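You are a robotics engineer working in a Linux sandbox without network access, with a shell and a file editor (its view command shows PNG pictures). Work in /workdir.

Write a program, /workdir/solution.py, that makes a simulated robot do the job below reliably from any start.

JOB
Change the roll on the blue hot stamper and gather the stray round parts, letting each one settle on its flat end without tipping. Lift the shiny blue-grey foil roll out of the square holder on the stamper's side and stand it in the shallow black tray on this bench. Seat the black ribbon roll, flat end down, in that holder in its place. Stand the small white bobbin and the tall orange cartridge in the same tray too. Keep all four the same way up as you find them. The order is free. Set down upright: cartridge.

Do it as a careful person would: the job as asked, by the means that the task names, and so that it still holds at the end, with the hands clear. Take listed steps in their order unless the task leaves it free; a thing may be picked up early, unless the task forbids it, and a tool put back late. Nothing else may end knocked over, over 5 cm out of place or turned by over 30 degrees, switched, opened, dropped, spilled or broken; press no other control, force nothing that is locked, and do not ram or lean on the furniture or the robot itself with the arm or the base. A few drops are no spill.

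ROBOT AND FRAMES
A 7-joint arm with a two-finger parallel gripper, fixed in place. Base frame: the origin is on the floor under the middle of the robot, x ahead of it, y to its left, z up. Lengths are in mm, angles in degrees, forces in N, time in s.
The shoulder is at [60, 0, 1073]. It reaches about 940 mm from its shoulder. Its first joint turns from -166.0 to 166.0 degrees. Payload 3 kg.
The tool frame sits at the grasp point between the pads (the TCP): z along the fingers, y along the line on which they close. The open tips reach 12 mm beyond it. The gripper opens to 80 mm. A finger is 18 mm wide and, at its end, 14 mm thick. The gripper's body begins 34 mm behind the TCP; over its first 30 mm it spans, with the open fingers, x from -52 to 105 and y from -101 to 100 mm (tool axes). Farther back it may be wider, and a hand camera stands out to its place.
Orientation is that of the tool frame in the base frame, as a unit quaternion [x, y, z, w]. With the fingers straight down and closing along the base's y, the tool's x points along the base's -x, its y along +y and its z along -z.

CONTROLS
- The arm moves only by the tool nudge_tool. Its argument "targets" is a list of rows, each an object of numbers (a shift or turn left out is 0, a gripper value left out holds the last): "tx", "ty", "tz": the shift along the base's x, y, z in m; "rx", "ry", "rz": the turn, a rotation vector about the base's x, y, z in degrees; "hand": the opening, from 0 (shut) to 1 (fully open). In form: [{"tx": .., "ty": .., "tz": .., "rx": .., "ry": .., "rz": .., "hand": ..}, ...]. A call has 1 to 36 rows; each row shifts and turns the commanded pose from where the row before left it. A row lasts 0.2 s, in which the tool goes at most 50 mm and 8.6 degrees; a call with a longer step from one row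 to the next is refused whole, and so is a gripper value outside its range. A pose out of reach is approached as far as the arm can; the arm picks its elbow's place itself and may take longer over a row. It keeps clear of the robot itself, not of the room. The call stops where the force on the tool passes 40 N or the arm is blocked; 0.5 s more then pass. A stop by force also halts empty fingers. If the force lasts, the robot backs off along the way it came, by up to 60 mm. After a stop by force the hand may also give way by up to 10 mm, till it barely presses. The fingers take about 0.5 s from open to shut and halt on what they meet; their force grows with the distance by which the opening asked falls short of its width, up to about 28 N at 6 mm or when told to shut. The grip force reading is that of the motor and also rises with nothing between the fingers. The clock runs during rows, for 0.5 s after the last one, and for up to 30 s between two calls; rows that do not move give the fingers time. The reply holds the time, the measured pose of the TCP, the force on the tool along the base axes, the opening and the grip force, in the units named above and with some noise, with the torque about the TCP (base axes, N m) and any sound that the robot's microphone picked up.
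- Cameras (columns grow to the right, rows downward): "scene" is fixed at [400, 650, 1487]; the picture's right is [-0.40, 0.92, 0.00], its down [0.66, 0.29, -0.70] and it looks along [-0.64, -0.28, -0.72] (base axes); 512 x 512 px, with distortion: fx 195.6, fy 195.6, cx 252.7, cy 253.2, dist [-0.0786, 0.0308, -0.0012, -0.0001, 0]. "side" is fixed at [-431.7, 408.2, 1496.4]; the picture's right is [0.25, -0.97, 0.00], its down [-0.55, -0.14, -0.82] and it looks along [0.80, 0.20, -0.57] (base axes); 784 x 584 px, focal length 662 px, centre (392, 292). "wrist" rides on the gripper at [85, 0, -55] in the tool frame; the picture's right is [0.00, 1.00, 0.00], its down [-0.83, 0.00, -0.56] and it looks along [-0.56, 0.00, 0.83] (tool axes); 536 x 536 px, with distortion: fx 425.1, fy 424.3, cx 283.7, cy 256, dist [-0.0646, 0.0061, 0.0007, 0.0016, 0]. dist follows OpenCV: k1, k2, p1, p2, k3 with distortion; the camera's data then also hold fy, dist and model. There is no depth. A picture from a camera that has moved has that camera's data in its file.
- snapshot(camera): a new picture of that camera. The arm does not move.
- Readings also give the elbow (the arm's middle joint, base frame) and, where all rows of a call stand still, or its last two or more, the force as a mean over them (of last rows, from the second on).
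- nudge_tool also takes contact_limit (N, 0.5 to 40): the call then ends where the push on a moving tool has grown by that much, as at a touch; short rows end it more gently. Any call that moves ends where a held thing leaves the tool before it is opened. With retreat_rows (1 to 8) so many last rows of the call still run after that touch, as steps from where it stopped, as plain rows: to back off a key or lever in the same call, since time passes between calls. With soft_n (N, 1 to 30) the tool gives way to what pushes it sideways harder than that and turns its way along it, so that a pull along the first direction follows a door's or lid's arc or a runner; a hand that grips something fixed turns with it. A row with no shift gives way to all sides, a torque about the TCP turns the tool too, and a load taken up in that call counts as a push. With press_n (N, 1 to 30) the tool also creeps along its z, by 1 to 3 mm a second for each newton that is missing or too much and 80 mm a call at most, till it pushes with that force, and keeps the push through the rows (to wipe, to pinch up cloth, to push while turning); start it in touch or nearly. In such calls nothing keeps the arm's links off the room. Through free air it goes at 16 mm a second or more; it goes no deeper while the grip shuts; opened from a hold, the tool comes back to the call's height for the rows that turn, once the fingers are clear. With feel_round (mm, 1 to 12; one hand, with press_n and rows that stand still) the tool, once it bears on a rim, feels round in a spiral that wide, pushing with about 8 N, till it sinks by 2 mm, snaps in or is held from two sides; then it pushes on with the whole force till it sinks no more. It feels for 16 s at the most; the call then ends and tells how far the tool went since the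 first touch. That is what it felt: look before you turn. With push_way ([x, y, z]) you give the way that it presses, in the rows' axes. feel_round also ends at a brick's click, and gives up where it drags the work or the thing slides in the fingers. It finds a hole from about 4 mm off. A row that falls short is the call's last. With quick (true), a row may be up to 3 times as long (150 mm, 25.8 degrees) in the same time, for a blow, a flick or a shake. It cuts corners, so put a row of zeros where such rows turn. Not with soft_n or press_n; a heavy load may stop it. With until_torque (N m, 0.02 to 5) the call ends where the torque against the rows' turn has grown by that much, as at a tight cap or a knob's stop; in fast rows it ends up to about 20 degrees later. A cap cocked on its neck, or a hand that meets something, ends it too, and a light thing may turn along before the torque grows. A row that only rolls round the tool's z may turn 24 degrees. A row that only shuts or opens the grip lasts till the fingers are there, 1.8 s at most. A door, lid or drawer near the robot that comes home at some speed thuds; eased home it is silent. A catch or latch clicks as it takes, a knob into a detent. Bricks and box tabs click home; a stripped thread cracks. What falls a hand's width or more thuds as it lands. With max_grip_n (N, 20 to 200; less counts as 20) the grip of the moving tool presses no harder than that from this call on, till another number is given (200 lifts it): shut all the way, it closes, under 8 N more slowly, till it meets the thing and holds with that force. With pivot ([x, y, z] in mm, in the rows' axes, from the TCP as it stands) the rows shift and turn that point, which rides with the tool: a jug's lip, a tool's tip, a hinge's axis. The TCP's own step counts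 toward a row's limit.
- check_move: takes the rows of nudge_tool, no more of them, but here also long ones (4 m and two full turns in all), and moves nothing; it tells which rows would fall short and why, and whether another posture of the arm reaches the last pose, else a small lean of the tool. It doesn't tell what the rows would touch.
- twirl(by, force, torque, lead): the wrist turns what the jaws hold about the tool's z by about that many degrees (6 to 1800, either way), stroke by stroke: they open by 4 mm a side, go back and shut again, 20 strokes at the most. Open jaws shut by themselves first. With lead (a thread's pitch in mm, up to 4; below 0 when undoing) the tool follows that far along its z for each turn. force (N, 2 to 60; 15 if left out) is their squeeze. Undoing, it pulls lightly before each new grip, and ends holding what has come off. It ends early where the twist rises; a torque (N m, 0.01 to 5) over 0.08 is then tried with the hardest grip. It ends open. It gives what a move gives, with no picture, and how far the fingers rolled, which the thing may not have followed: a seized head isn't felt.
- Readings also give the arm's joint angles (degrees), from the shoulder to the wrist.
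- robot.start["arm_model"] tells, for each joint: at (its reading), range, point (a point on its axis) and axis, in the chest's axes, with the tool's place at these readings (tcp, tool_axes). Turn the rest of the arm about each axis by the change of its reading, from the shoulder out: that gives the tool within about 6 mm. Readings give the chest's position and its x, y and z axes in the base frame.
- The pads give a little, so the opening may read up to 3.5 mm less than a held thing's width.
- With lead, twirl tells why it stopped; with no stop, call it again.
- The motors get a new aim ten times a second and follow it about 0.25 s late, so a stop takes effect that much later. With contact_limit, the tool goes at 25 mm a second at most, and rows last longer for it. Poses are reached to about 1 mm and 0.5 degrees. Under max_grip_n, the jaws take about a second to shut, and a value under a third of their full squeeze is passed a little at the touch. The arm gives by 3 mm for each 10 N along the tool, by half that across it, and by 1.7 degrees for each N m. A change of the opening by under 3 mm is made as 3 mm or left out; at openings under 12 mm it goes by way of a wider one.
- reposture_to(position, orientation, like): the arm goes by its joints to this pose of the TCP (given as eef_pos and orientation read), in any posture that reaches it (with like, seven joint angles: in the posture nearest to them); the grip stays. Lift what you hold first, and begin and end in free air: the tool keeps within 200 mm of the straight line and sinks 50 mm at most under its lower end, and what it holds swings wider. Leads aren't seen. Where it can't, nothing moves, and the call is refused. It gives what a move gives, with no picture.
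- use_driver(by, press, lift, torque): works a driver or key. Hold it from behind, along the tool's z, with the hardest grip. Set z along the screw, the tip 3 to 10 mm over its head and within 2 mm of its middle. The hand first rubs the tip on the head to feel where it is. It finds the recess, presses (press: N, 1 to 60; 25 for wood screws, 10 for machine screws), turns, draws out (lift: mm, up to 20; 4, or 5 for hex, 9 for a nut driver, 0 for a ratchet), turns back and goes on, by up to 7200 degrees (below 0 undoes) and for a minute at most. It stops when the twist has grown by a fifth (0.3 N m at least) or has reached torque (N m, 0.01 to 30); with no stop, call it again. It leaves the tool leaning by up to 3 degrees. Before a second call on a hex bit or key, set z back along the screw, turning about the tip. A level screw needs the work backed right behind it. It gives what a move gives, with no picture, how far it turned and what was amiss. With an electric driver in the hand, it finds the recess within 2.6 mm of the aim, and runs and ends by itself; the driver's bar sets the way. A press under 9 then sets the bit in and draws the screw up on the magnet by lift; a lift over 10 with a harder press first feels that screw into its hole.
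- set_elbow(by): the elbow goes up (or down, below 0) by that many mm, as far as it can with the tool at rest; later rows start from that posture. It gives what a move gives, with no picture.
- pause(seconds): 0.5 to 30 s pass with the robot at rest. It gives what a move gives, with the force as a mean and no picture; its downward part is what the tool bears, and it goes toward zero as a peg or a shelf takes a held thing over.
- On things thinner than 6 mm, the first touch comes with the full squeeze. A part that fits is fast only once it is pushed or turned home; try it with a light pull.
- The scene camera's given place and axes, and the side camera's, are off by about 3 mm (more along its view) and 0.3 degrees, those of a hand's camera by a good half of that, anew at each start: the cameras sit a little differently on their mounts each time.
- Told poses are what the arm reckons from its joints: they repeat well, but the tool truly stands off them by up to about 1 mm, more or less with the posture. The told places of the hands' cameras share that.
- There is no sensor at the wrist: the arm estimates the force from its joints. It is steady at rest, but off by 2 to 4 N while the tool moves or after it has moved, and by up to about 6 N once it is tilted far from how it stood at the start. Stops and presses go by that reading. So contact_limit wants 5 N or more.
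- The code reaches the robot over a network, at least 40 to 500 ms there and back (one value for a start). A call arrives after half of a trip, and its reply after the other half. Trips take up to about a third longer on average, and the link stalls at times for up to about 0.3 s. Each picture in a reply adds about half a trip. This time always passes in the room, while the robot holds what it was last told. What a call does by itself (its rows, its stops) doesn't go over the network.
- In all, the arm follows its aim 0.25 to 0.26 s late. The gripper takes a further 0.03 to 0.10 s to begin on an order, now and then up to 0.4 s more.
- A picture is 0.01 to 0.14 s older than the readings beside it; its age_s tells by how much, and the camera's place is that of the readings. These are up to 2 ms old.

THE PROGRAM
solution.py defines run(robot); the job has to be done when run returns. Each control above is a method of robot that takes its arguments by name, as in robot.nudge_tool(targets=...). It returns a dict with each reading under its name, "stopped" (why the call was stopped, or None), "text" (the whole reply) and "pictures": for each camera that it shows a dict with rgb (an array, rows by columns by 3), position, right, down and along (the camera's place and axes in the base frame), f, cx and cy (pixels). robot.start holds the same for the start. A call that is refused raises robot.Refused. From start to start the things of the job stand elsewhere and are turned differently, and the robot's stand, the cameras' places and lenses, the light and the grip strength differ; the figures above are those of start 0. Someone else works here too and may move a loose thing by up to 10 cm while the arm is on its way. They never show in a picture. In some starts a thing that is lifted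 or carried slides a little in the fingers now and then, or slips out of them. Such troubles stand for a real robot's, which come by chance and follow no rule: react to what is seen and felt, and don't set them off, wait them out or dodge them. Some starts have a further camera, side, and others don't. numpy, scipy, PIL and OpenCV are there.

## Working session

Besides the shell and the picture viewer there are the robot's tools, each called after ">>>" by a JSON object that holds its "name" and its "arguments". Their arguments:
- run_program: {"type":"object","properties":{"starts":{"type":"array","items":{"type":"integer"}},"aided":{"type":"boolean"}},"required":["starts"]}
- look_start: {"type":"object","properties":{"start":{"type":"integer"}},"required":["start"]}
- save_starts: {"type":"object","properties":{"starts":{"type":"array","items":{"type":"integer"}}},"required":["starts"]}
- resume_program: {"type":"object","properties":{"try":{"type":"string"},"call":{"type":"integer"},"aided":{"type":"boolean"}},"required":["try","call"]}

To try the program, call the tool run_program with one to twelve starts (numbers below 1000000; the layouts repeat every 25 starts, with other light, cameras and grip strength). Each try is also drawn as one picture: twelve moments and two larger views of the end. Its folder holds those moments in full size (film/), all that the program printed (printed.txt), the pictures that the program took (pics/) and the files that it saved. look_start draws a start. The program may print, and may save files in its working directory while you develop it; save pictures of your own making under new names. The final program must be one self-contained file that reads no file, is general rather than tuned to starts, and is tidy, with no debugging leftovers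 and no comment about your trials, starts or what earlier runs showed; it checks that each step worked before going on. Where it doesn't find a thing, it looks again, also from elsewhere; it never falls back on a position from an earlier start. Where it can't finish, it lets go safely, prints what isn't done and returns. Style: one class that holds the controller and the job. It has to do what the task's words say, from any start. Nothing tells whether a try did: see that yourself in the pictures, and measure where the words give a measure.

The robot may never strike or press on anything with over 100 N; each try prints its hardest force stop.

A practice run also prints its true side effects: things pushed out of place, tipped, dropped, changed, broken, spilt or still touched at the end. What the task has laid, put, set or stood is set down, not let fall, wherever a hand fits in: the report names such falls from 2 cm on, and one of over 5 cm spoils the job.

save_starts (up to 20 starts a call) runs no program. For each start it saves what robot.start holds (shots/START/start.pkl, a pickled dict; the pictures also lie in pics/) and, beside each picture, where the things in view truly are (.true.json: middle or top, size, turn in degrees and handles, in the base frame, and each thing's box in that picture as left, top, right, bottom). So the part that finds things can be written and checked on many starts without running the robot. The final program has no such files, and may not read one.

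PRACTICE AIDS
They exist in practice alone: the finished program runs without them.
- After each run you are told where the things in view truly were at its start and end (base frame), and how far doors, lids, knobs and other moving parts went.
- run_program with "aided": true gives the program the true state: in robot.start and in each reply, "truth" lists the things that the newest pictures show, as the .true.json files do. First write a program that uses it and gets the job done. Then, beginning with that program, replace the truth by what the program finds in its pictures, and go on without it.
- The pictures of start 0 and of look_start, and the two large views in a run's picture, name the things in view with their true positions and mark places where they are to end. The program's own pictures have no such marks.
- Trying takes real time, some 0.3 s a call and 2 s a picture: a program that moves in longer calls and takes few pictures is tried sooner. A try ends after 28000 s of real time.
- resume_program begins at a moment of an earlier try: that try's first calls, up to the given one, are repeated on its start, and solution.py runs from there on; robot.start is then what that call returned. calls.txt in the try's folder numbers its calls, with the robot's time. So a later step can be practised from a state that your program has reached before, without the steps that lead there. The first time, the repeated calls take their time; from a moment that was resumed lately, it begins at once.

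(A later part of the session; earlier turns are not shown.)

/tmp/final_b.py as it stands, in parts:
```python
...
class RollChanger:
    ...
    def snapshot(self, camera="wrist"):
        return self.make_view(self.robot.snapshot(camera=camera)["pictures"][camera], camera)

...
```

>>> {"name": "run_program", "arguments": {"starts": [80,81,82,83,84,85,86,87,88,89]}}

```text
start 80: the program ran to its end; ended at 315 s after 156 calls; force stops 0; side effects: none; picture: runs/029_start80/film.png
truly, at the start (base frame, mm): foil roll middle [640.0, 280.0, 983.0], turned -90.0 degrees; tray middle [413.0, 152.0, 754.0], turned 121.0 degrees; ribbon roll middle [556.0, -47.0, 763.0], turned 51.0 degrees; hot stamper foil holder top [640.0, 280.0, 963.0], turned -90.0 degrees; bobbin middle [641.0, 61.0, 759.0], turned -115.0 degrees; glue cartridge middle [753.0, 59.0, 796.0], turned 135.0 degrees; hot stamper heat dial middle [477.0, 369.0, 1183.0], turned to 0.0 degrees (shut 0.0, open 240.0); hot stamper power switch middle [478.0, 445.0, 1183.0], turned to 0.0 degrees (shut 0.0, open 90.0); hot stamper hot head middle [589.0, 404.0, 1032.0], slid to -0.0 (shut 0.0, open 76.0); hot stamper right start button middle [395.0, 310.0, 813.0], slid to -0.0 (shut 0.0, open 5.0); hot stamper left start button middle [395.0, 500.0, 813.0], slid to -0.0 (shut 0.0, open 5.0); hot stamping instruction sleeve middle [590.0, 565.0, 1438.0], turned to 0.0 degrees (shut -12.0, open 50.0)
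truly, at the end (base frame, mm): foil roll middle [395.0, 103.0, 767.0], turned 10.0 degrees; tray middle [413.0, 152.0, 754.0], turned 121.0 degrees; ribbon roll middle [641.0, 281.0, 983.0], turned 3.0 degrees; hot stamper foil holder top [640.0, 280.0, 963.0], turned -90.0 degrees; bobbin middle [452.0, 127.0, 763.0], turned -129.0 degrees; glue cartridge middle [437.0, 214.0, 800.0], turned 136.0 degrees; hot stamper heat dial middle [477.0, 369.0, 1183.0], turned to 0.0 degrees (shut 0.0, open 240.0); hot stamper hot head middle [589.0, 404.0, 1032.0], slid to -0.0 (shut 0.0, open 76.0); hot stamper power switch middle [478.0, 445.0, 1183.0], turned to 0.0 degrees (shut 0.0, open 90.0); set up instruction sleeve middle [916.0, 245.0, 1327.0], turned to 0.0 degrees (shut -20.0, open 50.0); hot staker power switch middle [548.0, -165.0, 1183.0], turned to 0.0 degrees (shut 0.0, open 90.0); hot stamping instruction sleeve middle [590.0, 565.0, 1438.0], turned to 0.0 degrees (shut -12.0, open 50.0); hot stamper right start button middle [395.0, 310.0, 813.0], slid to -0.0 (shut 0.0, open 5.0)
truly, parts that move: hot stamper heat dial turns from 0 (shut) to 240 (open) degrees: 0 at the start, 0 to 0 on the way, 0 at the end; hot stamper power switch turns from 0 (shut) to 90 (open) degrees: 0 at the start, 0 to 0 on the way, 0 at the end; hot stamper hot head slides from 0 (shut) to 76 (open) mm: -0 at the start, -0 to -0 on the way, -0 at the end; hot stamper right start button slides from 0 (shut) to 5 (open) mm: -0 at the start, -0 to -0 on the way, -0 at the end; hot stamper left start button slides from 0 (shut) to 5 (open) mm: -0 at the start, -0 to -0 on the way, -0 at the end; hot stamping instruction sleeve turns from -12 (shut) to 50 (open) degrees: 0 at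 the start, 0 to 0 on the way, 0 at the end; hot staker power switch turns from 0 (shut) to 90 (open) degrees: 0 at the start, 0 to 0 on the way, 0 at the end; hot staker heat dial turns from 0 (shut) to 240 (open) degrees: -0 at the start, -0 to -0 on the way, -0 at the end
Setback: the bobbin slipped out of the fingers.
Setback: the ribbon roll slipped out of the fingers.
Not sure: the bobbin stands in the tray, but it fell on the way and its ends look alike, so it may be the other way up.
Not sure: the ribbon roll stands in the holder, but it fell on the way and its ends look alike, so it may be the other way up.

start 81: the program ran to its end; ended at 260 s after 122 calls; force stops 0; side effects: none; picture: runs/029_start81/film.png
truly, at the start (base frame, mm): foil roll middle [431.0, 615.0, 983.0], turned -45.0 degrees; tray middle [352.0, 361.0, 754.0], turned 147.0 degrees; ribbon roll middle [445.0, 177.0, 763.0], turned -56.0 degrees; hot stamper foil holder top [431.0, 615.0, 963.0], turned -45.0 degrees; bobbin middle [597.0, 499.0, 759.0], turned -150.0 degrees; glue cartridge middle [719.0, 436.0, 796.0], turned -43.0 degrees; hot stamper power switch middle [200.0, 618.0, 1183.0], turned to 0.0 degrees (shut 0.0, open 90.0); hot stamper heat dial middle [253.0, 563.0, 1183.0], turned to 0.0 degrees (shut 0.0, open 240.0); hot stamper hot head middle [308.0, 666.0, 1032.0], slid to -0.0 (shut 0.0, open 76.0); hot stamping instruction sleeve middle [194.0, 781.0, 1438.0], turned to 0.0 degrees (shut -12.0, open 50.0); hot stamper left start button middle [103.0, 598.0, 813.0], slid to -0.0 (shut 0.0, open 5.0); hot stamper right start button middle [237.0, 463.0, 813.0], slid to -0.0 (shut 0.0, open 5.0)
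truly, at the end (base frame, mm): foil roll middle [356.0, 306.0, 767.0], turned -65.0 degrees; tray middle [352.0, 361.0, 754.0], turned 147.0 degrees; ribbon roll middle [432.0, 615.0, 983.0], turned -35.0 degrees; hot stamper foil holder top [431.0, 615.0, 963.0], turned -45.0 degrees; bobbin middle [397.0, 357.0, 763.0], turned -160.0 degrees; glue cartridge middle [330.0, 401.0, 800.0], turned -32.0 degrees; hot stamper heat dial middle [253.0, 563.0, 1183.0], turned to 0.0 degrees (shut 0.0, open 240.0); hot stamper hot head middle [308.0, 666.0, 1032.0], slid to -0.0 (shut 0.0, open 76.0); hot stamper power switch middle [200.0, 618.0, 1183.0], turned to 0.0 degrees (shut 0.0, open 90.0); set up instruction sleeve middle [652.0, 786.0, 1327.0], turned to 0.0 degrees (shut -20.0, open 50.0); hot staker power switch middle [681.0, 236.0, 1183.0], turned to 0.0 degrees (shut 0.0, open 90.0); hot stamping instruction sleeve middle [194.0, 781.0, 1438.0], turned to 0.0 degrees (shut -12.0, open 50.0); hot stamper right start button middle [237.0, 463.0, 813.0], slid to -0.0 (shut 0.0, open 5.0)
truly, parts that move: hot stamper power switch turns from 0 (shut) to 90 (open) degrees: 0 at the start, 0 to 0 on the way, 0 at the end; hot stamper heat dial turns from 0 (shut) to 240 (open) degrees: 0 at the start, 0 to 0 on the way, 0 at the end; hot stamper hot head slides from 0 (shut) to 76 (open) mm: -0 at the start, -0 to -0 on the way, -0 at the end; hot stamping instruction sleeve turns from -12 (shut) to 50 (open) degrees: 0 at the start, 0 to 0 on the way, 0 at the end; hot stamper left start button slides from 0 (shut) to 5 (open) mm: -0 at the start, -0 to -0 on the way, -0 at the end; hot stamper right start button slides from 0 (shut) to 5 (open) mm: -0 at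 the start, -0 to -0 on the way, -0 at the end; hot staker power switch turns from 0 (shut) to 90 (open) degrees: 0 at the start, 0 to 0 on the way, 0 at the end; hot staker left start button slides from 0 (shut) to 5 (open) mm: -0 at the start, -0 to -0 on the way, -0 at the end
Done: the ribbon roll is in the holder and the other three stand in the tray.

start 82: the program ran to its end; ended at 274 s after 130 calls; force stops 0; side effects: none; picture: runs/029_start82/film.png
truly, at the start (base frame, mm): foil roll middle [651.0, -254.0, 983.0], turned -135.0 degrees; tray middle [340.0, -255.0, 754.0], turned -119.0 degrees; ribbon roll middle [103.0, -389.0, 763.0], turned 33.0 degrees; hot stamper foil holder top [651.0, -254.0, 963.0], turned -135.0 degrees; bobbin middle [553.0, -418.0, 759.0], turned 16.0 degrees; glue cartridge middle [509.0, -350.0, 796.0], turned -85.0 degrees; hot stamper heat dial middle [598.0, -76.0, 1183.0], turned to 0.0 degrees (shut 0.0, open 240.0); hot stamper power switch middle [653.0, -23.0, 1183.0], turned to 0.0 degrees (shut 0.0, open 90.0); hot staker power switch middle [271.0, -504.0, 1183.0], turned to 0.0 degrees (shut 0.0, open 90.0); hot stamper hot head middle [702.0, -131.0, 1032.0], slid to -0.0 (shut 0.0, open 76.0); hot staker heat dial middle [217.0, -557.0, 1183.0], turned to -0.0 degrees (shut 0.0, open 240.0)
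truly, at the end (base frame, mm): foil roll middle [305.0, -236.0, 767.0], turned -155.0 degrees; tray middle [340.0, -255.0, 754.0], turned -119.0 degrees; ribbon roll middle [649.0, -255.0, 983.0], turned 43.0 degrees; hot stamper foil holder top [651.0, -254.0, 963.0], turned -135.0 degrees; bobbin middle [378.0, -231.0, 763.0], turned 5.0 degrees; glue cartridge middle [366.0, -317.0, 800.0], turned -86.0 degrees; hot stamper heat dial middle [598.0, -76.0, 1183.0], turned to 0.0 degrees (shut 0.0, open 240.0); hot stamper hot head middle [702.0, -131.0, 1032.0], slid to -0.0 (shut 0.0, open 76.0); hot stamper power switch middle [653.0, -23.0, 1183.0], turned to 0.0 degrees (shut 0.0, open 90.0); set up instruction sleeve middle [821.0, -474.0, 1327.0], turned to 0.0 degrees (shut -20.0, open 50.0); hot stamping instruction sleeve middle [817.0, -17.0, 1438.0], turned to 0.0 degrees (shut -12.0, open 50.0); hot staker power switch middle [271.0, -504.0, 1183.0], turned to 0.0 degrees (shut 0.0, open 90.0); hot stamper right start button middle [499.0, -60.0, 813.0], slid to -0.0 (shut 0.0, open 5.0)
truly, parts that move: hot stamper heat dial turns from 0 (shut) to 240 (open) degrees: 0 at the start, 0 to 0 on the way, 0 at the end; hot stamper power switch turns from 0 (shut) to 90 (open) degrees: 0 at the start, 0 to 0 on the way, 0 at the end; hot staker power switch turns from 0 (shut) to 90 (open) degrees: 0 at the start, 0 to 0 on the way, 0 at the end; hot stamper hot head slides from 0 (shut) to 76 (open) mm: -0 at the start, -0 to -0 on the way, -0 at the end; hot staker heat dial turns from 0 (shut) to 240 (open) degrees: -0 at the start, -0 to -0 on the way, -0 at the end; hot stamper right start button slides from 0 (shut) to 5 (open) mm: -0 at the start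, -0 to -0 on the way, -0 at the end; hot staker left start button slides from 0 (shut) to 5 (open) mm: -0 at the start, -0 to -0 on the way, -0 at the end; hot staker hot head slides from 0 (shut) to 74 (open) mm: -0 at the start, -0 to -0 on the way, -0 at the end
Done: the ribbon roll is in the holder and the other three stand in the tray.

start 83: the program ran to its end; ended at 309 s after 144 calls; force stops 0; side effects: none; picture: runs/029_start83/film.png
truly, at the start (base frame, mm): foil roll middle [721.0, -254.0, 983.0], turned -135.0 degrees; tray middle [423.0, -195.0, 754.0], turned 151.0 degrees; ribbon roll middle [245.0, -307.0, 763.0], turned 10.0 degrees; hot stamper foil holder top [721.0, -254.0, 963.0], turned -135.0 degrees; bobbin middle [606.0, -370.0, 759.0], turned -65.0 degrees; glue cartridge middle [552.0, -268.0, 796.0], turned 97.0 degrees; hot stamper heat dial middle [669.0, -76.0, 1183.0], turned to 0.0 degrees (shut 0.0, open 240.0); hot stamper power switch middle [724.0, -23.0, 1183.0], turned to 0.0 degrees (shut 0.0, open 90.0)
truly, at the end (base frame, mm): foil roll middle [416.0, -145.0, 767.0], turned -55.0 degrees; tray middle [423.0, -195.0, 754.0], turned 151.0 degrees; ribbon roll middle [723.0, -254.0, 983.0], turned 175.0 degrees; hot stamper foil holder top [721.0, -254.0, 963.0], turned -135.0 degrees; bobbin middle [380.0, -195.0, 763.0], turned -124.0 degrees; glue cartridge middle [434.0, -260.0, 800.0], turned 98.0 degrees; hot stamper heat dial middle [669.0, -76.0, 1183.0], turned to 0.0 degrees (shut 0.0, open 240.0); hot stamper hot head middle [773.0, -131.0, 1032.0], slid to -0.0 (shut 0.0, open 76.0); hot stamper power switch middle [724.0, -23.0, 1183.0], turned to 0.0 degrees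 (shut 0.0, open 90.0); set up instruction sleeve middle [892.0, -474.0, 1327.0], turned to 0.0 degrees (shut -20.0, open 50.0); hot staker power switch middle [342.0, -504.0, 1183.0], turned to 0.0 degrees (shut 0.0, open 90.0); hot stamping instruction sleeve middle [887.0, -17.0, 1438.0], turned to 0.0 degrees (shut -12.0, open 50.0); hot stamper right start button middle [569.0, -60.0, 813.0], slid to -0.0 (shut 0.0, open 5.0)
truly, parts that move: hot stamper heat dial turns from 0 (shut) to 240 (open) degrees: 0 at the start, 0 to 0 on the way, 0 at the end; hot stamper power switch turns from 0 (shut) to 90 (open) degrees: 0 at the start, 0 to 0 on the way, 0 at the end; hot staker power switch turns from 0 (shut) to 90 (open) degrees: 0 at the start, 0 to 0 on the way, 0 at the end; hot staker heat dial turns from 0 (shut) to 240 (open) degrees: -0 at the start, -0 to -0 on the way, -0 at the end; hot staker hot head slides from 0 (shut) to 74 (open) mm: -0 at the start, -0 to -0 on the way, -0 at the end; hot stamper hot head slides from 0 (shut) to 76 (open) mm: -0 at the start, -0 to -0 on the way, -0 at the end; hot staker left start button slides from 0 (shut) to 5 (open) mm: -0 at the start, -0 to -0 on the way, -0 at the end; set up instruction sleeve turns from -20 (shut) to 50 (open) degrees: 0 at the start, 0 to 0 on the way, 0 at the end
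Setback: the way to the foil roll is too tight.
Setback: the ribbon roll has moved.
Done: the ribbon roll is in the holder and the other three stand in the tray.

start 84: the program ran to its end; ended at 304 s after 130 calls; force stops 0; side effects: none; picture: runs/029_start84/film.png
truly, at the start (base frame, mm): foil roll middle [740.0, 280.0, 983.0], turned -90.0 degrees; tray middle [479.0, 121.0, 754.0], turned 4.0 degrees; ribbon roll middle [675.0, 72.0, 763.0], turned -95.0 degrees; hot stamper foil holder top [740.0, 280.0, 963.0], turned -90.0 degrees; bobbin middle [771.0, 62.0, 759.0], turned 138.0 degrees; glue cartridge middle [507.0, 253.0, 796.0], turned -176.0 degrees; hot staker power switch middle [648.0, -165.0, 1183.0], turned to 0.0 degrees (shut 0.0, open 90.0); hot staker heat dial middle [647.0, -241.0, 1183.0], turned to -0.0 degrees (shut 0.0, open 240.0); hot staker hot head middle [760.0, -207.0, 1034.0], slid to -0.0 (shut 0.0, open 74.0); hot staker left start button middle [565.0, -110.0, 813.0], slid to -0.0 (shut 0.0, open 5.0)
truly, at the end (base frame, mm): foil roll middle [444.0, 160.0, 767.0], turned -111.0 degrees; tray middle [479.0, 121.0, 754.0], turned 4.0 degrees; ribbon roll middle [741.0, 282.0, 983.0], turned 53.0 degrees; hot stamper foil holder top [740.0, 280.0, 963.0], turned -90.0 degrees; bobbin middle [521.0, 106.0, 763.0], turned -142.0 degrees; glue cartridge middle [515.0, 175.0, 800.0], turned 174.0 degrees; hot stamper heat dial middle [577.0, 369.0, 1183.0], turned to 0.0 degrees (shut 0.0, open 240.0); hot stamper hot head middle [689.0, 404.0, 1032.0], slid to -0.0 (shut 0.0, open 76.0); set up instruction sleeve middle [1016.0, 245.0, 1327.0], turned to 0.0 degrees (shut -20.0, open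 50.0); hot staker power switch middle [648.0, -165.0, 1183.0], turned to 0.0 degrees (shut 0.0, open 90.0); hot stamping instruction sleeve middle [690.0, 565.0, 1438.0], turned to 0.0 degrees (shut -12.0, open 50.0); hot stamper right start button middle [495.0, 310.0, 813.0], slid to -0.0 (shut 0.0, open 5.0)
truly, parts that move: hot staker power switch turns from 0 (shut) to 90 (open) degrees: 0 at the start, 0 to 0 on the way, 0 at the end; hot staker heat dial turns from 0 (shut) to 240 (open) degrees: -0 at the start, -0 to -0 on the way, -0 at the end; hot staker hot head slides from 0 (shut) to 74 (open) mm: -0 at the start, -0 to -0 on the way, -0 at the end; hot staker left start button slides from 0 (shut) to 5 (open) mm: -0 at the start, -0 to -0 on the way, -0 at the end; hot stamper hot head slides from 0 (shut) to 76 (open) mm: -0 at the start, -0 to -0 on the way, -0 at the end; hot stamper right start button slides from 0 (shut) to 5 (open) mm: -0 at the start, -0 to -0 on the way, -0 at the end; set up instruction sleeve turns from -20 (shut) to 50 (open) degrees: 0 at the start, 0 to 0 on the way, 0 at the end; hot stamping instruction sleeve turns from -12 (shut) to 50 (open) degrees: 0 at the start, 0 to 0 on the way, 0 at the end
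Setback: the ribbon roll has moved.
Done: the ribbon roll is in the holder and the other three stand in the tray.

start 85: the program ran to its end; ended at 300 s after 127 calls; force stops 0; side effects: none; picture: runs/029_start85/film.png
truly, at the start (base frame, mm): foil roll middle [148.0, 827.0, 983.0], turned -45.0 degrees; tray middle [86.0, 536.0, 754.0], turned 52.0 degrees; ribbon roll middle [197.0, 365.0, 763.0], turned 63.0 degrees; hot stamper foil holder top [148.0, 827.0, 963.0], turned -45.0 degrees; bobbin middle [332.0, 615.0, 759.0], turned -58.0 degrees; glue cartridge middle [381.0, 694.0, 796.0], turned 31.0 degrees; hot stamper heat dial middle [-29.0, 775.0, 1183.0], turned to 0.0 degrees (shut 0.0, open 240.0)
truly, at the end (base frame, mm): foil roll middle [100.0, 486.0, 767.0], turned -54.0 degrees; tray middle [86.0, 536.0, 754.0], turned 52.0 degrees; ribbon roll middle [149.0, 827.0, 983.0], turned 68.0 degrees; hot stamper foil holder top [148.0, 827.0, 963.0], turned -45.0 degrees; bobbin middle [126.0, 554.0, 763.0], turned -20.0 degrees; glue cartridge middle [70.0, 600.0, 800.0], turned 31.0 degrees; hot stamper hot head middle [25.0, 879.0, 1032.0], slid to -0.0 (shut 0.0, open 76.0); set up instruction sleeve middle [369.0, 998.0, 1327.0], turned to 0.0 degrees (shut -20.0, open 50.0); hot stamping instruction sleeve middle [-88.0, 993.0, 1438.0], turned to 0.0 degrees (shut -12.0, open 50.0); hot stamper right start button middle [-46.0, 675.0, 813.0], slid to -0.0 (shut 0.0, open 5.0); hot staker power switch middle [398.0, 448.0, 1183.0], turned to 0.0 degrees (shut 0.0, open 90.0)
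truly, parts that move: hot stamper heat dial turns from 0 (shut) to 240 (open) degrees: 0 at the start, 0 to 0 on the way, 0 at the end; hot staker left start button slides from 0 (shut) to 5 (open) mm: -0 at the start, -0 to -0 on the way, -0 at the end; hot staker power switch turns from 0 (shut) to 90 (open) degrees: 0 at the start, 0 to 0 on the way, 0 at the end; hot staker heat dial turns from 0 (shut) to 240 (open) degrees: -0 at the start, -0 to -0 on the way, -0 at the end; hot stamper right start button slides from 0 (shut) to 5 (open) mm: -0 at the start, -0 to -0 on the way, -0 at the end; hot staker right start button slides from 0 (shut) to 5 (open) mm: -0 at the start, -0 to -0 on the way, -0 at the end; hot staker hot head slides from 0 (shut) to 74 (open) mm: -0 at the start, -0 to -0 on the way, -0 at the end; hot stamper hot head slides from 0 (shut) to 76 (open) mm: -0 at the start, -0 to -0 on the way, -0 at the end
Setback on the way to a look: the arm fell short.
Setback on the way to a look: the arm fell short.
Done: the ribbon roll is in the holder and the other three stand in the tray.

start 86: the program ran to its end; ended at 330 s after 171 calls; force stops 0; side effects: none; picture: runs/029_start86/film.png
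truly, at the start (base frame, mm): foil roll middle [330.0, -690.0, 983.0], turned 180.0 degrees; tray middle [217.0, -469.0, 754.0], turned 70.0 degrees; ribbon roll middle [50.0, -486.0, 763.0], turned 39.0 degrees; hot stamper foil holder top [330.0, -690.0, 963.0], turned -180.0 degrees; bobbin middle [38.0, -405.0, 759.0], turned 38.0 degrees; glue cartridge middle [105.0, -707.0, 796.0], turned -121.0 degrees; hot staker power switch middle [-115.0, -598.0, 1183.0], turned to 0.0 degrees (shut 0.0, open 90.0); hot staker heat dial middle [-191.0, -597.0, 1183.0], turned to -0.0 degrees (shut 0.0, open 240.0); hot staker hot head middle [-157.0, -710.0, 1034.0], slid to -0.0 (shut 0.0, open 74.0); hot staker left start button middle [-60.0, -515.0, 813.0], slid to -0.0 (shut 0.0, open 5.0)
truly, at the end (base frame, mm): foil roll middle [243.0, -515.0, 767.0], turned -140.0 degrees; tray middle [217.0, -469.0, 754.0], turned 70.0 degrees; ribbon roll middle [331.0, -691.0, 983.0], turned -66.0 degrees; hot stamper foil holder top [330.0, -690.0, 963.0], turned -180.0 degrees; bobbin middle [212.0, -426.0, 763.0], turned 36.0 degrees; glue cartridge middle [154.0, -490.0, 800.0], turned -120.0 degrees; hot stamper heat dial middle [419.0, -527.0, 1183.0], turned to 0.0 degrees (shut 0.0, open 240.0); hot stamper hot head middle [454.0, -639.0, 1032.0], slid to -0.0 (shut 0.0, open 76.0); set up instruction sleeve middle [295.0, -966.0, 1327.0], turned to 0.0 degrees (shut -20.0, open 50.0); hot staker power switch middle [-115.0, -598.0, 1183.0], turned to 0.0 degrees (shut 0.0, open 90.0); hot stamping instruction sleeve middle [615.0, -640.0, 1438.0], turned to 0.0 degrees (shut -12.0, open 50.0); hot stamper right start button middle [360.0, -445.0, 813.0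], slid to -0.0 (shut 0.0, open 5.0)
truly, parts that move: hot staker power switch turns from 0 (shut) to 90 (open) degrees: 0 at the start, 0 to 0 on the way, 0 at the end; hot staker heat dial turns from 0 (shut) to 240 (open) degrees: -0 at the start, -0 to -0 on the way, -0 at the end; hot staker hot head slides from 0 (shut) to 74 (open) mm: -0 at the start, -0 to -0 on the way, -0 at the end; hot staker left start button slides from 0 (shut) to 5 (open) mm: -0 at the start, -0 to -0 on the way, -0 at the end; hot stamper heat dial turns from 0 (shut) to 240 (open) degrees: 0 at the start, 0 to 0 on the way, 0 at the end; hot stamper hot head slides from 0 (shut) to 76 (open) mm: -0 at the start, -0 to -0 on the way, -0 at the end; set up instruction sleeve turns from -20 (shut) to 50 (open) degrees: 0 at the start, 0 to 0 on the way, 0 at the end; hot stamper right start button slides from 0 (shut) to 5 (open) mm: -0 at the start, -0 to -0 on the way, -0 at the end
Setback: the bobbin slid in the fingers and was put back.
Setback: the ribbon roll slipped out of the fingers.
Setback: the cartridge slid in the fingers and was put back.
Not sure: the ribbon roll stands in the holder, but it fell on the way and its ends look alike, so it may be the other way up.

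start 87: the program ran to its end; ended at 261 s after 127 calls; force stops 0; side effects: none; picture: runs/029_start87/film.png
truly, at the start (base frame, mm): foil roll middle [78.0, 827.0, 983.0], turned -45.0 degrees; tray middle [27.0, 523.0, 754.0], turned -61.0 degrees; ribbon roll middle [236.0, 305.0, 763.0], turned -36.0 degrees; hot stamper foil holder top [78.0, 827.0, 963.0], turned -45.0 degrees; bobbin middle [224.0, 571.0, 759.0], turned 177.0 degrees; glue cartridge middle [0.0, 718.0, 796.0], turned 118.0 degrees; hot staker power switch middle [328.0, 448.0, 1183.0], turned to 0.0 degrees (shut 0.0, open 90.0); hot staker heat dial middle [381.0, 393.0, 1183.0], turned to -0.0 degrees (shut 0.0, open 240.0); hot stamper heat dial middle [-100.0, 775.0, 1183.0], turned to 0.0 degrees (shut 0.0, open 240.0)
truly, at the end (base frame, mm): foil roll middle [-3.0, 545.0, 767.0], turned -45.0 degrees; tray middle [27.0, 523.0, 754.0], turned -61.0 degrees; ribbon roll middle [79.0, 827.0, 983.0], turned -34.0 degrees; hot stamper foil holder top [78.0, 827.0, 963.0], turned -45.0 degrees; bobbin middle [64.0, 500.0, 763.0], turned 167.0 degrees; glue cartridge middle [51.0, 585.0, 800.0], turned 118.0 degrees; hot stamper heat dial middle [-100.0, 775.0, 1183.0], turned to 0.0 degrees (shut 0.0, open 240.0); hot stamper hot head middle [-46.0, 879.0, 1032.0], slid to -0.0 (shut 0.0, open 76.0); hot stamper power switch middle [-153.0, 830.0, 1183.0], turned to 0.0 degrees (shut 0.0, open 90.0); set up instruction sleeve middle [298.0, 998.0, 1327.0], turned to 0.0 degrees (shut -20.0, open 50.0); hot staker power switch middle [328.0, 448.0, 1183.0], turned to 0.0 degrees (shut 0.0, open 90.0); hot stamper right start button middle [-117.0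, 675.0, 813.0], slid to -0.0 (shut 0.0, open 5.0)
truly, parts that move: hot staker power switch turns from 0 (shut) to 90 (open) degrees: 0 at the start, 0 to 0 on the way, 0 at the end; hot staker heat dial turns from 0 (shut) to 240 (open) degrees: -0 at the start, -0 to -0 on the way, -0 at the end; hot stamper heat dial turns from 0 (shut) to 240 (open) degrees: 0 at the start, 0 to 0 on the way, 0 at the end; hot staker left start button slides from 0 (shut) to 5 (open) mm: -0 at the start, -0 to -0 on the way, -0 at the end; hot staker hot head slides from 0 (shut) to 74 (open) mm: -0 at the start, -0 to -0 on the way, -0 at the end; hot stamper hot head slides from 0 (shut) to 76 (open) mm: -0 at the start, -0 to -0 on the way, -0 at the end; hot stamper power switch turns from 0 (shut) to 90 (open) degrees: 0 at the start, 0 to 0 on the way, 0 at the end; set up instruction sleeve turns from -20 (shut) to 50 (open) degrees: 0 at the start, 0 to 0 on the way, 0 at the end
Setback: the ribbon roll has moved.
Done: the ribbon roll is in the holder and the other three stand in the tray.

start 88: the program ran to its end; ended at 295 s after 141 calls; force stops 0; side effects: none; picture: runs/029_start88/film.png
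truly, at the start (base frame, mm): foil roll middle [651.0, -325.0, 983.0], turned -135.0 degrees; tray middle [398.0, -278.0, 754.0], turned -116.0 degrees; ribbon roll middle [211.0, -383.0, 763.0], turned -71.0 degrees; hot stamper foil holder top [651.0, -325.0, 963.0], turned -135.0 degrees; bobbin middle [544.0, -457.0, 759.0], turned 2.0 degrees; glue cartridge middle [284.0, -407.0, 796.0], turned 45.0 degrees; hot staker power switch middle [271.0, -575.0, 1183.0], turned to 0.0 degrees (shut 0.0, open 90.0); hot staker heat dial middle [217.0, -628.0, 1183.0], turned to -0.0 degrees (shut 0.0, open 240.0); hot stamper heat dial middle [598.0, -147.0, 1183.0], turned to 0.0 degrees (shut 0.0, open 240.0); hot staker hot head middle [320.0, -683.0, 1034.0], slid to -0.0 (shut 0.0, open 74.0)
truly, at the end (base frame, mm): foil roll middle [363.0, -261.0, 767.0], turned -161.0 degrees; tray middle [398.0, -278.0, 754.0], turned -116.0 degrees; ribbon roll middle [650.0, -325.0, 983.0], turned -25.0 degrees; hot stamper foil holder top [651.0, -325.0, 963.0], turned -135.0 degrees; bobbin middle [396.0, -323.0, 763.0], turned 3.0 degrees; glue cartridge middle [464.0, -265.0, 800.0], turned 56.0 degrees; hot stamper hot head middle [702.0, -201.0, 1032.0], slid to -0.0 (shut 0.0, open 76.0); set up instruction sleeve middle [822.0, -545.0, 1327.0], turned to 0.0 degrees (shut -20.0, open 50.0); hot staker power switch middle [271.0, -575.0, 1183.0], turned to 0.0 degrees (shut 0.0, open 90.0); hot stamper right start button middle [499.0, -131.0, 813.0], slid to -0.0 (shut 0.0, open 5.0)
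truly, parts that move: hot staker power switch turns from 0 (shut) to 90 (open) degrees: 0 at the start, 0 to 0 on the way, 0 at the end; hot staker heat dial turns from 0 (shut) to 240 (open) degrees: -0 at the start, -0 to -0 on the way, -0 at the end; hot stamper heat dial turns from 0 (shut) to 240 (open) degrees: 0 at the start, 0 to 0 on the way, 0 at the end; hot staker hot head slides from 0 (shut) to 74 (open) mm: -0 at the start, -0 to -0 on the way, -0 at the end; hot stamper hot head slides from 0 (shut) to 76 (open) mm: -0 at the start, -0 to -0 on the way, -0 at the end; hot staker left start button slides from 0 (shut) to 5 (open) mm: -0 at the start, -0 to -0 on the way, -0 at the end; set up instruction sleeve turns from -20 (shut) to 50 (open) degrees: 0 at the start, 0 to 0 on the way, 0 at the end; hot stamper right start button slides from 0 (shut) to 5 (open) mm: -0 at the start, -0 to -0 on the way, -0 at the end
Setback: the ribbon roll slid in the fingers and was put back.
Setback: the ribbon roll has moved.
Done: the ribbon roll is in the holder and the other three stand in the tray.

start 89: the program ran to its end; ended at 257 s after 123 calls; force stops 0; side effects: none; picture: runs/029_start89/film.png
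truly, at the start (base frame, mm): foil roll middle [78.0, 898.0, 983.0], turned -45.0 degrees; tray middle [17.0, 601.0, 754.0], turned 60.0 degrees; ribbon roll middle [154.0, 402.0, 763.0], turned -48.0 degrees; hot stamper foil holder top [78.0, 898.0, 963.0], turned -45.0 degrees; bobbin middle [228.0, 427.0, 759.0], turned -47.0 degrees; glue cartridge middle [255.0, 747.0, 796.0], turned -121.0 degrees; hot staker power switch middle [328.0, 519.0, 1183.0], turned to 0.0 degrees (shut 0.0, open 90.0); hot staker heat dial middle [381.0, 464.0, 1183.0], turned to -0.0 degrees (shut 0.0, open 240.0); hot stamper heat dial middle [-100.0, 846.0, 1183.0], turned to 0.0 degrees (shut 0.0, open 240.0)
truly, at the end (base frame, mm): foil roll middle [-5.0, 649.0, 767.0], turned 45.0 degrees; tray middle [17.0, 601.0, 754.0], turned 60.0 degrees; ribbon roll middle [79.0, 898.0, 983.0], turned -42.0 degrees; hot stamper foil holder top [78.0, 898.0, 963.0], turned -45.0 degrees; bobbin middle [51.0, 624.0, 763.0], turned -46.0 degrees; glue cartridge middle [41.0, 544.0, 800.0], turned -142.0 degrees; hot stamper heat dial middle [-100.0, 846.0, 1183.0], turned to 0.0 degrees (shut 0.0, open 240.0); hot stamper hot head middle [-46.0, 949.0, 1032.0], slid to -0.0 (shut 0.0, open 76.0); hot stamper power switch middle [-153.0, 900.0, 1183.0], turned to 0.0 degrees (shut 0.0, open 90.0); set up instruction sleeve middle [298.0, 1069.0, 1327.0], turned to 0.0 degrees (shut -20.0, open 50.0); hot staker power switch middle [328.0, 519.0, 1183.0], turned to 0.0 degrees (shut 0.0, open 90.0); hot stamping instruction sleeve middle [-159.0, 1064.0, 1438.0], turned to 0.0 degrees (shut -12.0, open 50.0); hot stamper right start button middle [-117.0, 746.0, 813.0], slid to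 -0.0 (shut 0.0, open 5.0)
truly, parts that move: hot staker power switch turns from 0 (shut) to 90 (open) degrees: 0 at the start, 0 to 0 on the way, 0 at the end; hot staker heat dial turns from 0 (shut) to 240 (open) degrees: -0 at the start, -0 to -0 on the way, -0 at the end; hot stamper heat dial turns from 0 (shut) to 240 (open) degrees: 0 at the start, 0 to 0 on the way, 0 at the end; hot staker hot head slides from 0 (shut) to 74 (open) mm: -0 at the start, -0 to -0 on the way, -0 at the end; hot staker left start button slides from 0 (shut) to 5 (open) mm: -0 at the start, -0 to -0 on the way, -0 at the end; hot stamper hot head slides from 0 (shut) to 76 (open) mm: -0 at the start, -0 to -0 on the way, -0 at the end; hot stamper power switch turns from 0 (shut) to 90 (open) degrees: 0 at the start, 0 to 0 on the way, 0 at the end; set up instruction sleeve turns from -20 (shut) to 50 (open) degrees: 0 at the start, 0 to 0 on the way, 0 at the end
Done: the ribbon roll is in the holder and the other three stand in the tray.
```

View /workdir/runs/029_start80/film.png

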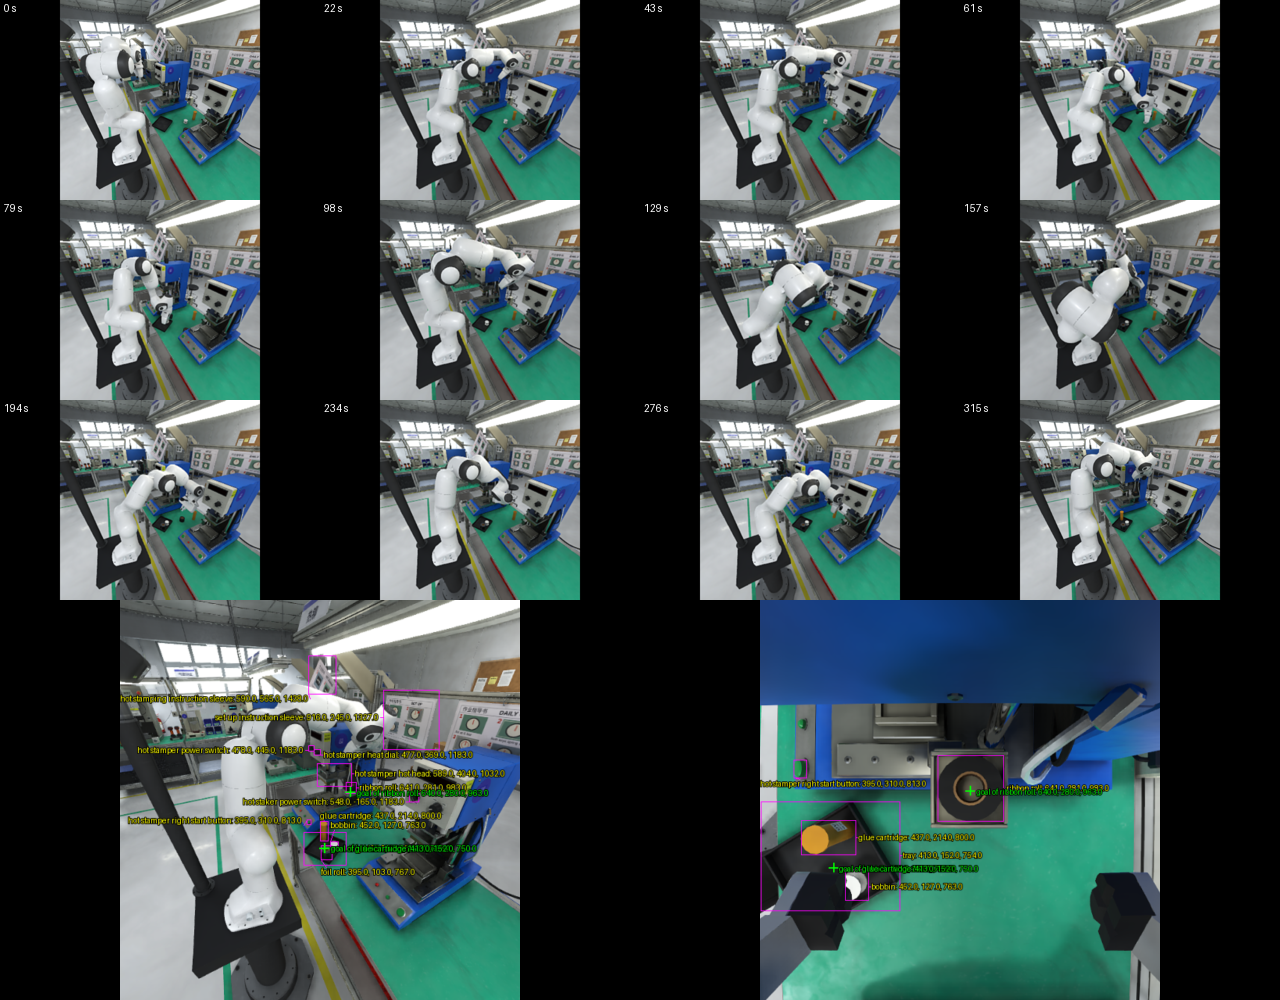

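```bash
cd /workdir && ls runs/029_start80 runs/029_start80/film; cat runs/029_start80/printed.txt; head -60 runs/029_start80/calls.txt | cut -c1-200; ls runs/028_start75; cat src/devtail.py
```

```text
runs/029_start80:
calls.txt
film
film.png
pics
printed.txt
solution.py

runs/029_start80/film:
00_0s.png
01_22s.png
02_43s.png
03_61s.png
04_79s.png
05_98s.png
06_129s.png
07_157s.png
08_194s.png
09_234s.png
10_276s.png
11_315s.png
Setback: the bobbin slipped out of the fingers.
Setback: the ribbon roll slipped out of the fingers.
Not sure: the bobbin stands in the tray, but it fell on the way and its ends look alike, so it may be the other way up.
Not sure: the ribbon roll stands in the holder, but it fell on the way and its ends look alike, so it may be the other way up.
1 8.1 s nudge_tool
2 8.2 s snapshot
3 13.5 s nudge_tool
4 13.6 s snapshot
5 21.9 s nudge_tool
6 26.7 s nudge_tool
7 26.8 s snapshot
8 29.5 s nudge_tool
9 29.6 s snapshot
10 31.5 s nudge_tool
11 31.6 s snapshot
12 33.2 s nudge_tool
13 33.3 s snapshot
14 35.1 s nudge_tool
15 37.5 s nudge_tool
16 42.7 s nudge_tool
17 43.9 s nudge_tool
18 44.0 s snapshot
19 48.2 s nudge_tool
20 48.3 s snapshot
21 50.3 s set_elbow
22 53.8 s nudge_tool
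23 58.6 s nudge_tool
24 58.7 s snapshot
25 61.4 s nudge_tool
26 61.5 s snapshot
27 63.4 s nudge_tool
28 63.5 s snapshot
29 65.0 s nudge_tool
30 65.1 s snapshot
31 66.4 s nudge_tool
32 68.8 s nudge_tool
33 68.9 s snapshot
34 74.1 s nudge_tool
35 74.2 s snapshot
36 77.0 s nudge_tool
37 77.0 s snapshot
38 79.4 s nudge_tool
39 79.5 s snapshot
40 81.8 s nudge_tool
41 81.9 s snapshot
42 87.4 s nudge_tool
43 88.4 s nudge_tool
44 92.4 s nudge_tool
45 92.5 s snapshot
46 98.1 s nudge_tool
47 99.1 s nudge_tool
48 99.1 s snapshot
49 102.2 s nudge_tool
50 106.6 s nudge_tool
51 111.0 s nudge_tool
52 113.4 s nudge_tool
53 113.5 s snapshot
54 116.2 s nudge_tool
55 116.3 s snapshot
56 118.5 s nudge_tool
57 118.6 s snapshot
58 120.2 s nudge_tool
59 120.3 s snapshot
60 122.3 s nudge_tool
calls.txt
film
film.png
pics
printed.txt
solution.py


class Dev(RollChanger):
    NM={'foil roll':'foil roll','ribbon roll':'ribbon roll','bobbin':'bobbin','glue cartridge':'cartridge','tray':'tray'}
    def say(self,tag):
        r=self.reading
        print(f"{r['time_s']:.1f} {tag} {self.pose().round(1)} F{r['force']} w{r['grip_width']} {(r.get('stopped') or '')[:90]}")
    def snapshot(self,camera='wrist'):
        import inspect
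        tag=[f.function for f in inspect.stack() if f.function in('close_in','fetch','roll','let_down','deliver','survey','find_cell')][0]
        r=self.robot.snapshot(camera=camera); self.truth=r.get('truth') or []
        self.log.append((f'{tag} {len(self.log)}',camera,r['pictures'][camera],r.get('truth'),{k:v for k,v in self.reading.items() if k not in('truth','pictures','text')},self.held))
        self.states.append(dict(parts=dict(self.parts),tray=self.tray,unsure=set(self.unsure),missing=set(self.missing),fallen=set(self.fallen),grip=self.grip,hold=self.hold,held=self.held,cell_origin=self.cell_origin,cell_axes=self.cell_axes,camera_shift=self.camera_shift,camera_turn=self.camera_turn,holder=self.holder))
        self.say(f'pic{len(self.log)-1} {tag}')
        return self.make_view(r['pictures'][camera],camera)
    def take_in(self,view,wanted=None):
        hold=self.hold; out=super().take_in(view,wanted); s=''
        for t in self.truth:
            n=self.NM.get(t['name'])
            if n:
                c=self.to_cell(t['centre']); last=self.last.get(n); self.last[n]=c
                if last is not None and n!=self.held and np.linalg.norm(c-last)>6 and n!=self.lastheld: print('   TRUTH MOVED',n,last.round(),c.round(),t.get('tilt'))
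                if n=='tray': e=None if self.tray is None else np.linalg.norm(self.tray[:2]-c[:2])
                else: e=np.linalg.norm(self.parts[n][0]-c) if n in self.parts else None
                s+=f" {n[:3]}={'?' if e is None else '%.1f'%e}"+(f"/t{t['tilt']}" if t.get('tilt',0)>1 else '')
        if not self.held or self.lastheld!=self.held: self.lastheld=self.held
        print('   ',out,'unsure',[n[:3]+'!'*(n in self.missing) for n in sorted(self.unsure)],s, ('HOLD CHANGED %s %s'%((self.hold[0]-hold[0]).round(1),np.degrees(np.cross(hold[1],self.hold[1])[1]).round(1))) if self.held and (np.linalg.norm(hold[0]-self.hold[0])>1.5 or hold[1]@self.hold[1]<.9995) else '')
        return out
    def cautiously(self,planner,*ch):
        out=super().cautiously(planner,*ch)
        if planner.__name__!='plan_view' or self.caution<1: print('plan',planner.__name__,out[1],self.caution)
        return out
    def travel(self,poses):
        try: super().travel(poses)
        except Setback as e:
            if 'fell short' in str(e) or 'was stopped' in str(e):
                self.say('SHORT'); print(np.round(poses,1).tolist(),self.joints(),self.reading['text'][:400])
            raise
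    def reposture(self):
        f=self.robot.reposture_to
        class W:
            def __getattr__(s,k): return getattr(rb,k)
            def reposture_to(s,**k):
                r=f(**k); print('  REP want',np.round(k['like']),'got',np.round(np.subtract(r['joint angles'],k['like']),1),'F',r['force'],r['stopped']); return r
        rb=self.robot; self.robot=W()
        try: super().reposture()
        finally: self.robot=rb
    def nudge(self,rows,**o):
        out=super().nudge(rows,**o)
        if out: self.say('stop')
        return out
def run(robot):
    import sys,pickle; out=sys.stdout; sys.stdout=open('dbg.txt','w',buffering=1); np.set_printoptions(suppress=True)
    c=Dev(robot); c.log=[]; c.states=[]; c.last={}; c.lastheld=None; c.truth=[]
    try: c.run()
    finally:
        h=[t for t in robot.start.get('truth',[]) if t['name']=='hot stamper foil holder']
        o,R=(np.array([*h[0]['top'][:2],0.]),turn_z(h[0]['yaw'])) if h else (c.cell_origin,c.cell_axes)
        print('cell err',c.to_cell(o),c.to_cell(o+R@[400,-200,0])-[400,-200,0],'holder',c.holder)
        pickle.dump((o,R,c.log),open('log.pkl','wb')); pickle.dump(c.states,open('states.pkl','wb'))
```

```bash
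cd /workdir && cat runs/028_start75/solution.py | head -30; tail -3 runs/029_start80/calls.txt; tail -3 runs/029_start86/calls.txt
cat > solution.py <<'EOF'
def run(robot):
    for cam in ("wrist", "scene"):
        r = robot.snapshot(camera=cam)
        for t in r.get("truth") or []:
            if t["name"] in ("foil roll", "ribbon roll", "bobbin", "glue cartridge", "tray"):
                print(cam, t["name"], t.get("centre"), "tilt", t.get("tilt"))
EOF
```

```text
def run(robot):
    s=robot.start
    print({k:s.get(k) for k in ('time_s','eef_pos','orientation','grip_width','stopped')})
    for cam in ('wrist','scene'):
        r=robot.snapshot(camera=cam)
        print(cam,[t for t in r['truth'] if t['name'] in ('foil roll','tray')])
154 310.4 s snapshot
155 314.4 s nudge_tool
156 314.4 s snapshot
169 326.7 s nudge_tool
170 329.8 s nudge_tool
171 329.9 s snapshot
```

>>> {"name": "resume_program", "arguments": {"try": "029_start80", "call": 156, "aided": true}}

```text
start 80: the program ran to its end; ended at 315 s after 2 calls; force stops 0; side effects: none; picture: runs/030_start80/film.png
truly, at the start (base frame, mm): foil roll middle [640.0, 280.0, 983.0], turned -90.0 degrees; tray middle [413.0, 152.0, 754.0], turned 121.0 degrees; ribbon roll middle [556.0, -47.0, 763.0], turned 51.0 degrees; hot stamper foil holder top [640.0, 280.0, 963.0], turned -90.0 degrees; bobbin middle [641.0, 61.0, 759.0], turned -115.0 degrees; glue cartridge middle [753.0, 59.0, 796.0], turned 135.0 degrees; hot stamper heat dial middle [477.0, 369.0, 1183.0], turned to 0.0 degrees (shut 0.0, open 240.0); hot stamper power switch middle [478.0, 445.0, 1183.0], turned to 0.0 degrees (shut 0.0, open 90.0); hot stamper hot head middle [589.0, 404.0, 1032.0],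 slid to -0.0 (shut 0.0, open 76.0); hot stamper right start button middle [395.0, 310.0, 813.0], slid to -0.0 (shut 0.0, open 5.0); hot stamper left start button middle [395.0, 500.0, 813.0], slid to -0.0 (shut 0.0, open 5.0); hot stamping instruction sleeve middle [590.0, 565.0, 1438.0], turned to 0.0 degrees (shut -12.0, open 50.0)
truly, at the end (base frame, mm): foil roll middle [395.0, 103.0, 767.0], turned 10.0 degrees; tray middle [413.0, 152.0, 754.0], turned 121.0 degrees; ribbon roll middle [641.0, 281.0, 983.0], turned 3.0 degrees; hot stamper foil holder top [640.0, 280.0, 963.0], turned -90.0 degrees; bobbin middle [452.0, 127.0, 763.0], turned -129.0 degrees; glue cartridge middle [437.0, 214.0, 800.0], turned 136.0 degrees; hot stamper heat dial middle [477.0, 369.0, 1183.0], turned to 0.0 degrees (shut 0.0, open 240.0); hot stamper hot head middle [589.0, 404.0, 1032.0], slid to -0.0 (shut 0.0, open 76.0); hot stamper power switch middle [478.0, 445.0, 1183.0], turned to 0.0 degrees (shut 0.0, open 90.0); set up instruction sleeve middle [916.0, 245.0, 1327.0], turned to 0.0 degrees (shut -20.0, open 50.0); hot staker power switch middle [548.0, -165.0, 1183.0], turned to 0.0 degrees (shut 0.0, open 90.0); hot stamping instruction sleeve middle [590.0, 565.0, 1438.0], turned to 0.0 degrees (shut -12.0, open 50.0); hot stamper right start button middle [395.0, 310.0, 813.0], slid to -0.0 (shut 0.0, open 5.0)
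truly, parts that move: hot stamper heat dial turns from 0 (shut) to 240 (open) degrees: 0 at the start, 0 to 0 on the way, 0 at the end; hot stamper power switch turns from 0 (shut) to 90 (open) degrees: 0 at the start, 0 to 0 on the way, 0 at the end; hot stamper hot head slides from 0 (shut) to 76 (open) mm: -0 at the start, -0 to -0 on the way, -0 at the end; hot stamper right start button slides from 0 (shut) to 5 (open) mm: -0 at the start, -0 to -0 on the way, -0 at the end; hot stamper left start button slides from 0 (shut) to 5 (open) mm: -0 at the start, -0 to -0 on the way, -0 at the end; hot stamping instruction sleeve turns from -12 (shut) to 50 (open) degrees: 0 at the start, 0 to 0 on the way, 0 at the end; hot staker power switch turns from 0 (shut) to 90 (open) degrees: 0 at the start, 0 to 0 on the way, 0 at the end; hot staker heat dial turns from 0 (shut) to 240 (open) degrees: -0 at the start, -0 to -0 on the way, -0 at the end
wrist foil roll [395.0, 103.0, 767.0] tilt 0
wrist tray [413.0, 152.0, 754.0] tilt 0
wrist ribbon roll [641.0, 281.0, 983.0] tilt 0
wrist bobbin [452.0, 127.0, 763.0] tilt 0
wrist glue cartridge [437.0, 214.0, 800.0] tilt 0
scene foil roll [395.0, 103.0, 767.0] tilt 0
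scene tray [413.0, 152.0, 754.0] tilt 0
scene ribbon roll [641.0, 281.0, 983.0] tilt 0
scene bobbin [452.0, 127.0, 763.0] tilt 0
scene glue cartridge [437.0, 214.0, 800.0] tilt 0
```

>>> {"name": "resume_program", "arguments": {"try": "029_start86", "call": 171, "aided": true}}

```text
start 86: the program ran to its end; ended at 330 s after 2 calls; force stops 0; side effects: none; picture: runs/031_start86/film.png
truly, at the start (base frame, mm): foil roll middle [330.0, -690.0, 983.0], turned 180.0 degrees; tray middle [217.0, -469.0, 754.0], turned 70.0 degrees; ribbon roll middle [50.0, -486.0, 763.0], turned 39.0 degrees; hot stamper foil holder top [330.0, -690.0, 963.0], turned -180.0 degrees; bobbin middle [38.0, -405.0, 759.0], turned 38.0 degrees; glue cartridge middle [105.0, -707.0, 796.0], turned -121.0 degrees; hot staker power switch middle [-115.0, -598.0, 1183.0], turned to 0.0 degrees (shut 0.0, open 90.0); hot staker heat dial middle [-191.0, -597.0, 1183.0], turned to -0.0 degrees (shut 0.0, open 240.0); hot staker hot head middle [-157.0, -710.0, 1034.0], slid to -0.0 (shut 0.0, open 74.0); hot staker left start button middle [-60.0, -515.0, 813.0], slid to -0.0 (shut 0.0, open 5.0)
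truly, at the end (base frame, mm): foil roll middle [243.0, -515.0, 767.0], turned -140.0 degrees; tray middle [217.0, -469.0, 754.0], turned 70.0 degrees; ribbon roll middle [331.0, -691.0, 983.0], turned -66.0 degrees; hot stamper foil holder top [330.0, -690.0, 963.0], turned -180.0 degrees; bobbin middle [212.0, -426.0, 763.0], turned 36.0 degrees; glue cartridge middle [154.0, -490.0, 800.0], turned -120.0 degrees; hot stamper heat dial middle [419.0, -527.0, 1183.0], turned to 0.0 degrees (shut 0.0, open 240.0); hot stamper hot head middle [454.0, -639.0, 1032.0], slid to -0.0 (shut 0.0, open 76.0); set up instruction sleeve middle [295.0, -966.0, 1327.0], turned to 0.0 degrees (shut -20.0, open 50.0); hot staker power switch middle [-115.0, -598.0, 1183.0], turned to 0.0 degrees (shut 0.0, open 90.0); hot stamping instruction sleeve middle [615.0, -640.0, 1438.0], turned to 0.0 degrees (shut -12.0, open 50.0); hot stamper right start button middle [360.0, -445.0, 813.0], slid to -0.0 (shut 0.0, open 5.0)
truly, parts that move: hot staker power switch turns from 0 (shut) to 90 (open) degrees: 0 at the start, 0 to 0 on the way, 0 at the end; hot staker heat dial turns from 0 (shut) to 240 (open) degrees: -0 at the start, -0 to -0 on the way, -0 at the end; hot staker hot head slides from 0 (shut) to 74 (open) mm: -0 at the start, -0 to -0 on the way, -0 at the end; hot staker left start button slides from 0 (shut) to 5 (open) mm: -0 at the start, -0 to -0 on the way, -0 at the end; hot stamper heat dial turns from 0 (shut) to 240 (open) degrees: 0 at the start, 0 to 0 on the way, 0 at the end; hot stamper hot head slides from 0 (shut) to 76 (open) mm: -0 at the start, -0 to -0 on the way, -0 at the end; set up instruction sleeve turns from -20 (shut) to 50 (open)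 degrees: 0 at the start, 0 to 0 on the way, 0 at the end; hot stamper right start button slides from 0 (shut) to 5 (open) mm: -0 at the start, -0 to -0 on the way, -0 at the end
wrist foil roll [243.0, -515.0, 767.0] tilt 0
wrist tray [217.0, -469.0, 754.0] tilt 0
wrist ribbon roll [331.0, -691.0, 983.0] tilt 0
wrist bobbin [212.0, -426.0, 763.0] tilt 0
wrist glue cartridge [154.0, -490.0, 800.0] tilt 0
scene foil roll [243.0, -515.0, 767.0] tilt 0
scene tray [217.0, -469.0, 754.0] tilt 0
scene ribbon roll [331.0, -691.0, 983.0] tilt 0
scene bobbin [212.0, -426.0, 763.0] tilt 0
scene glue cartridge [154.0, -490.0, 800.0] tilt 0
```

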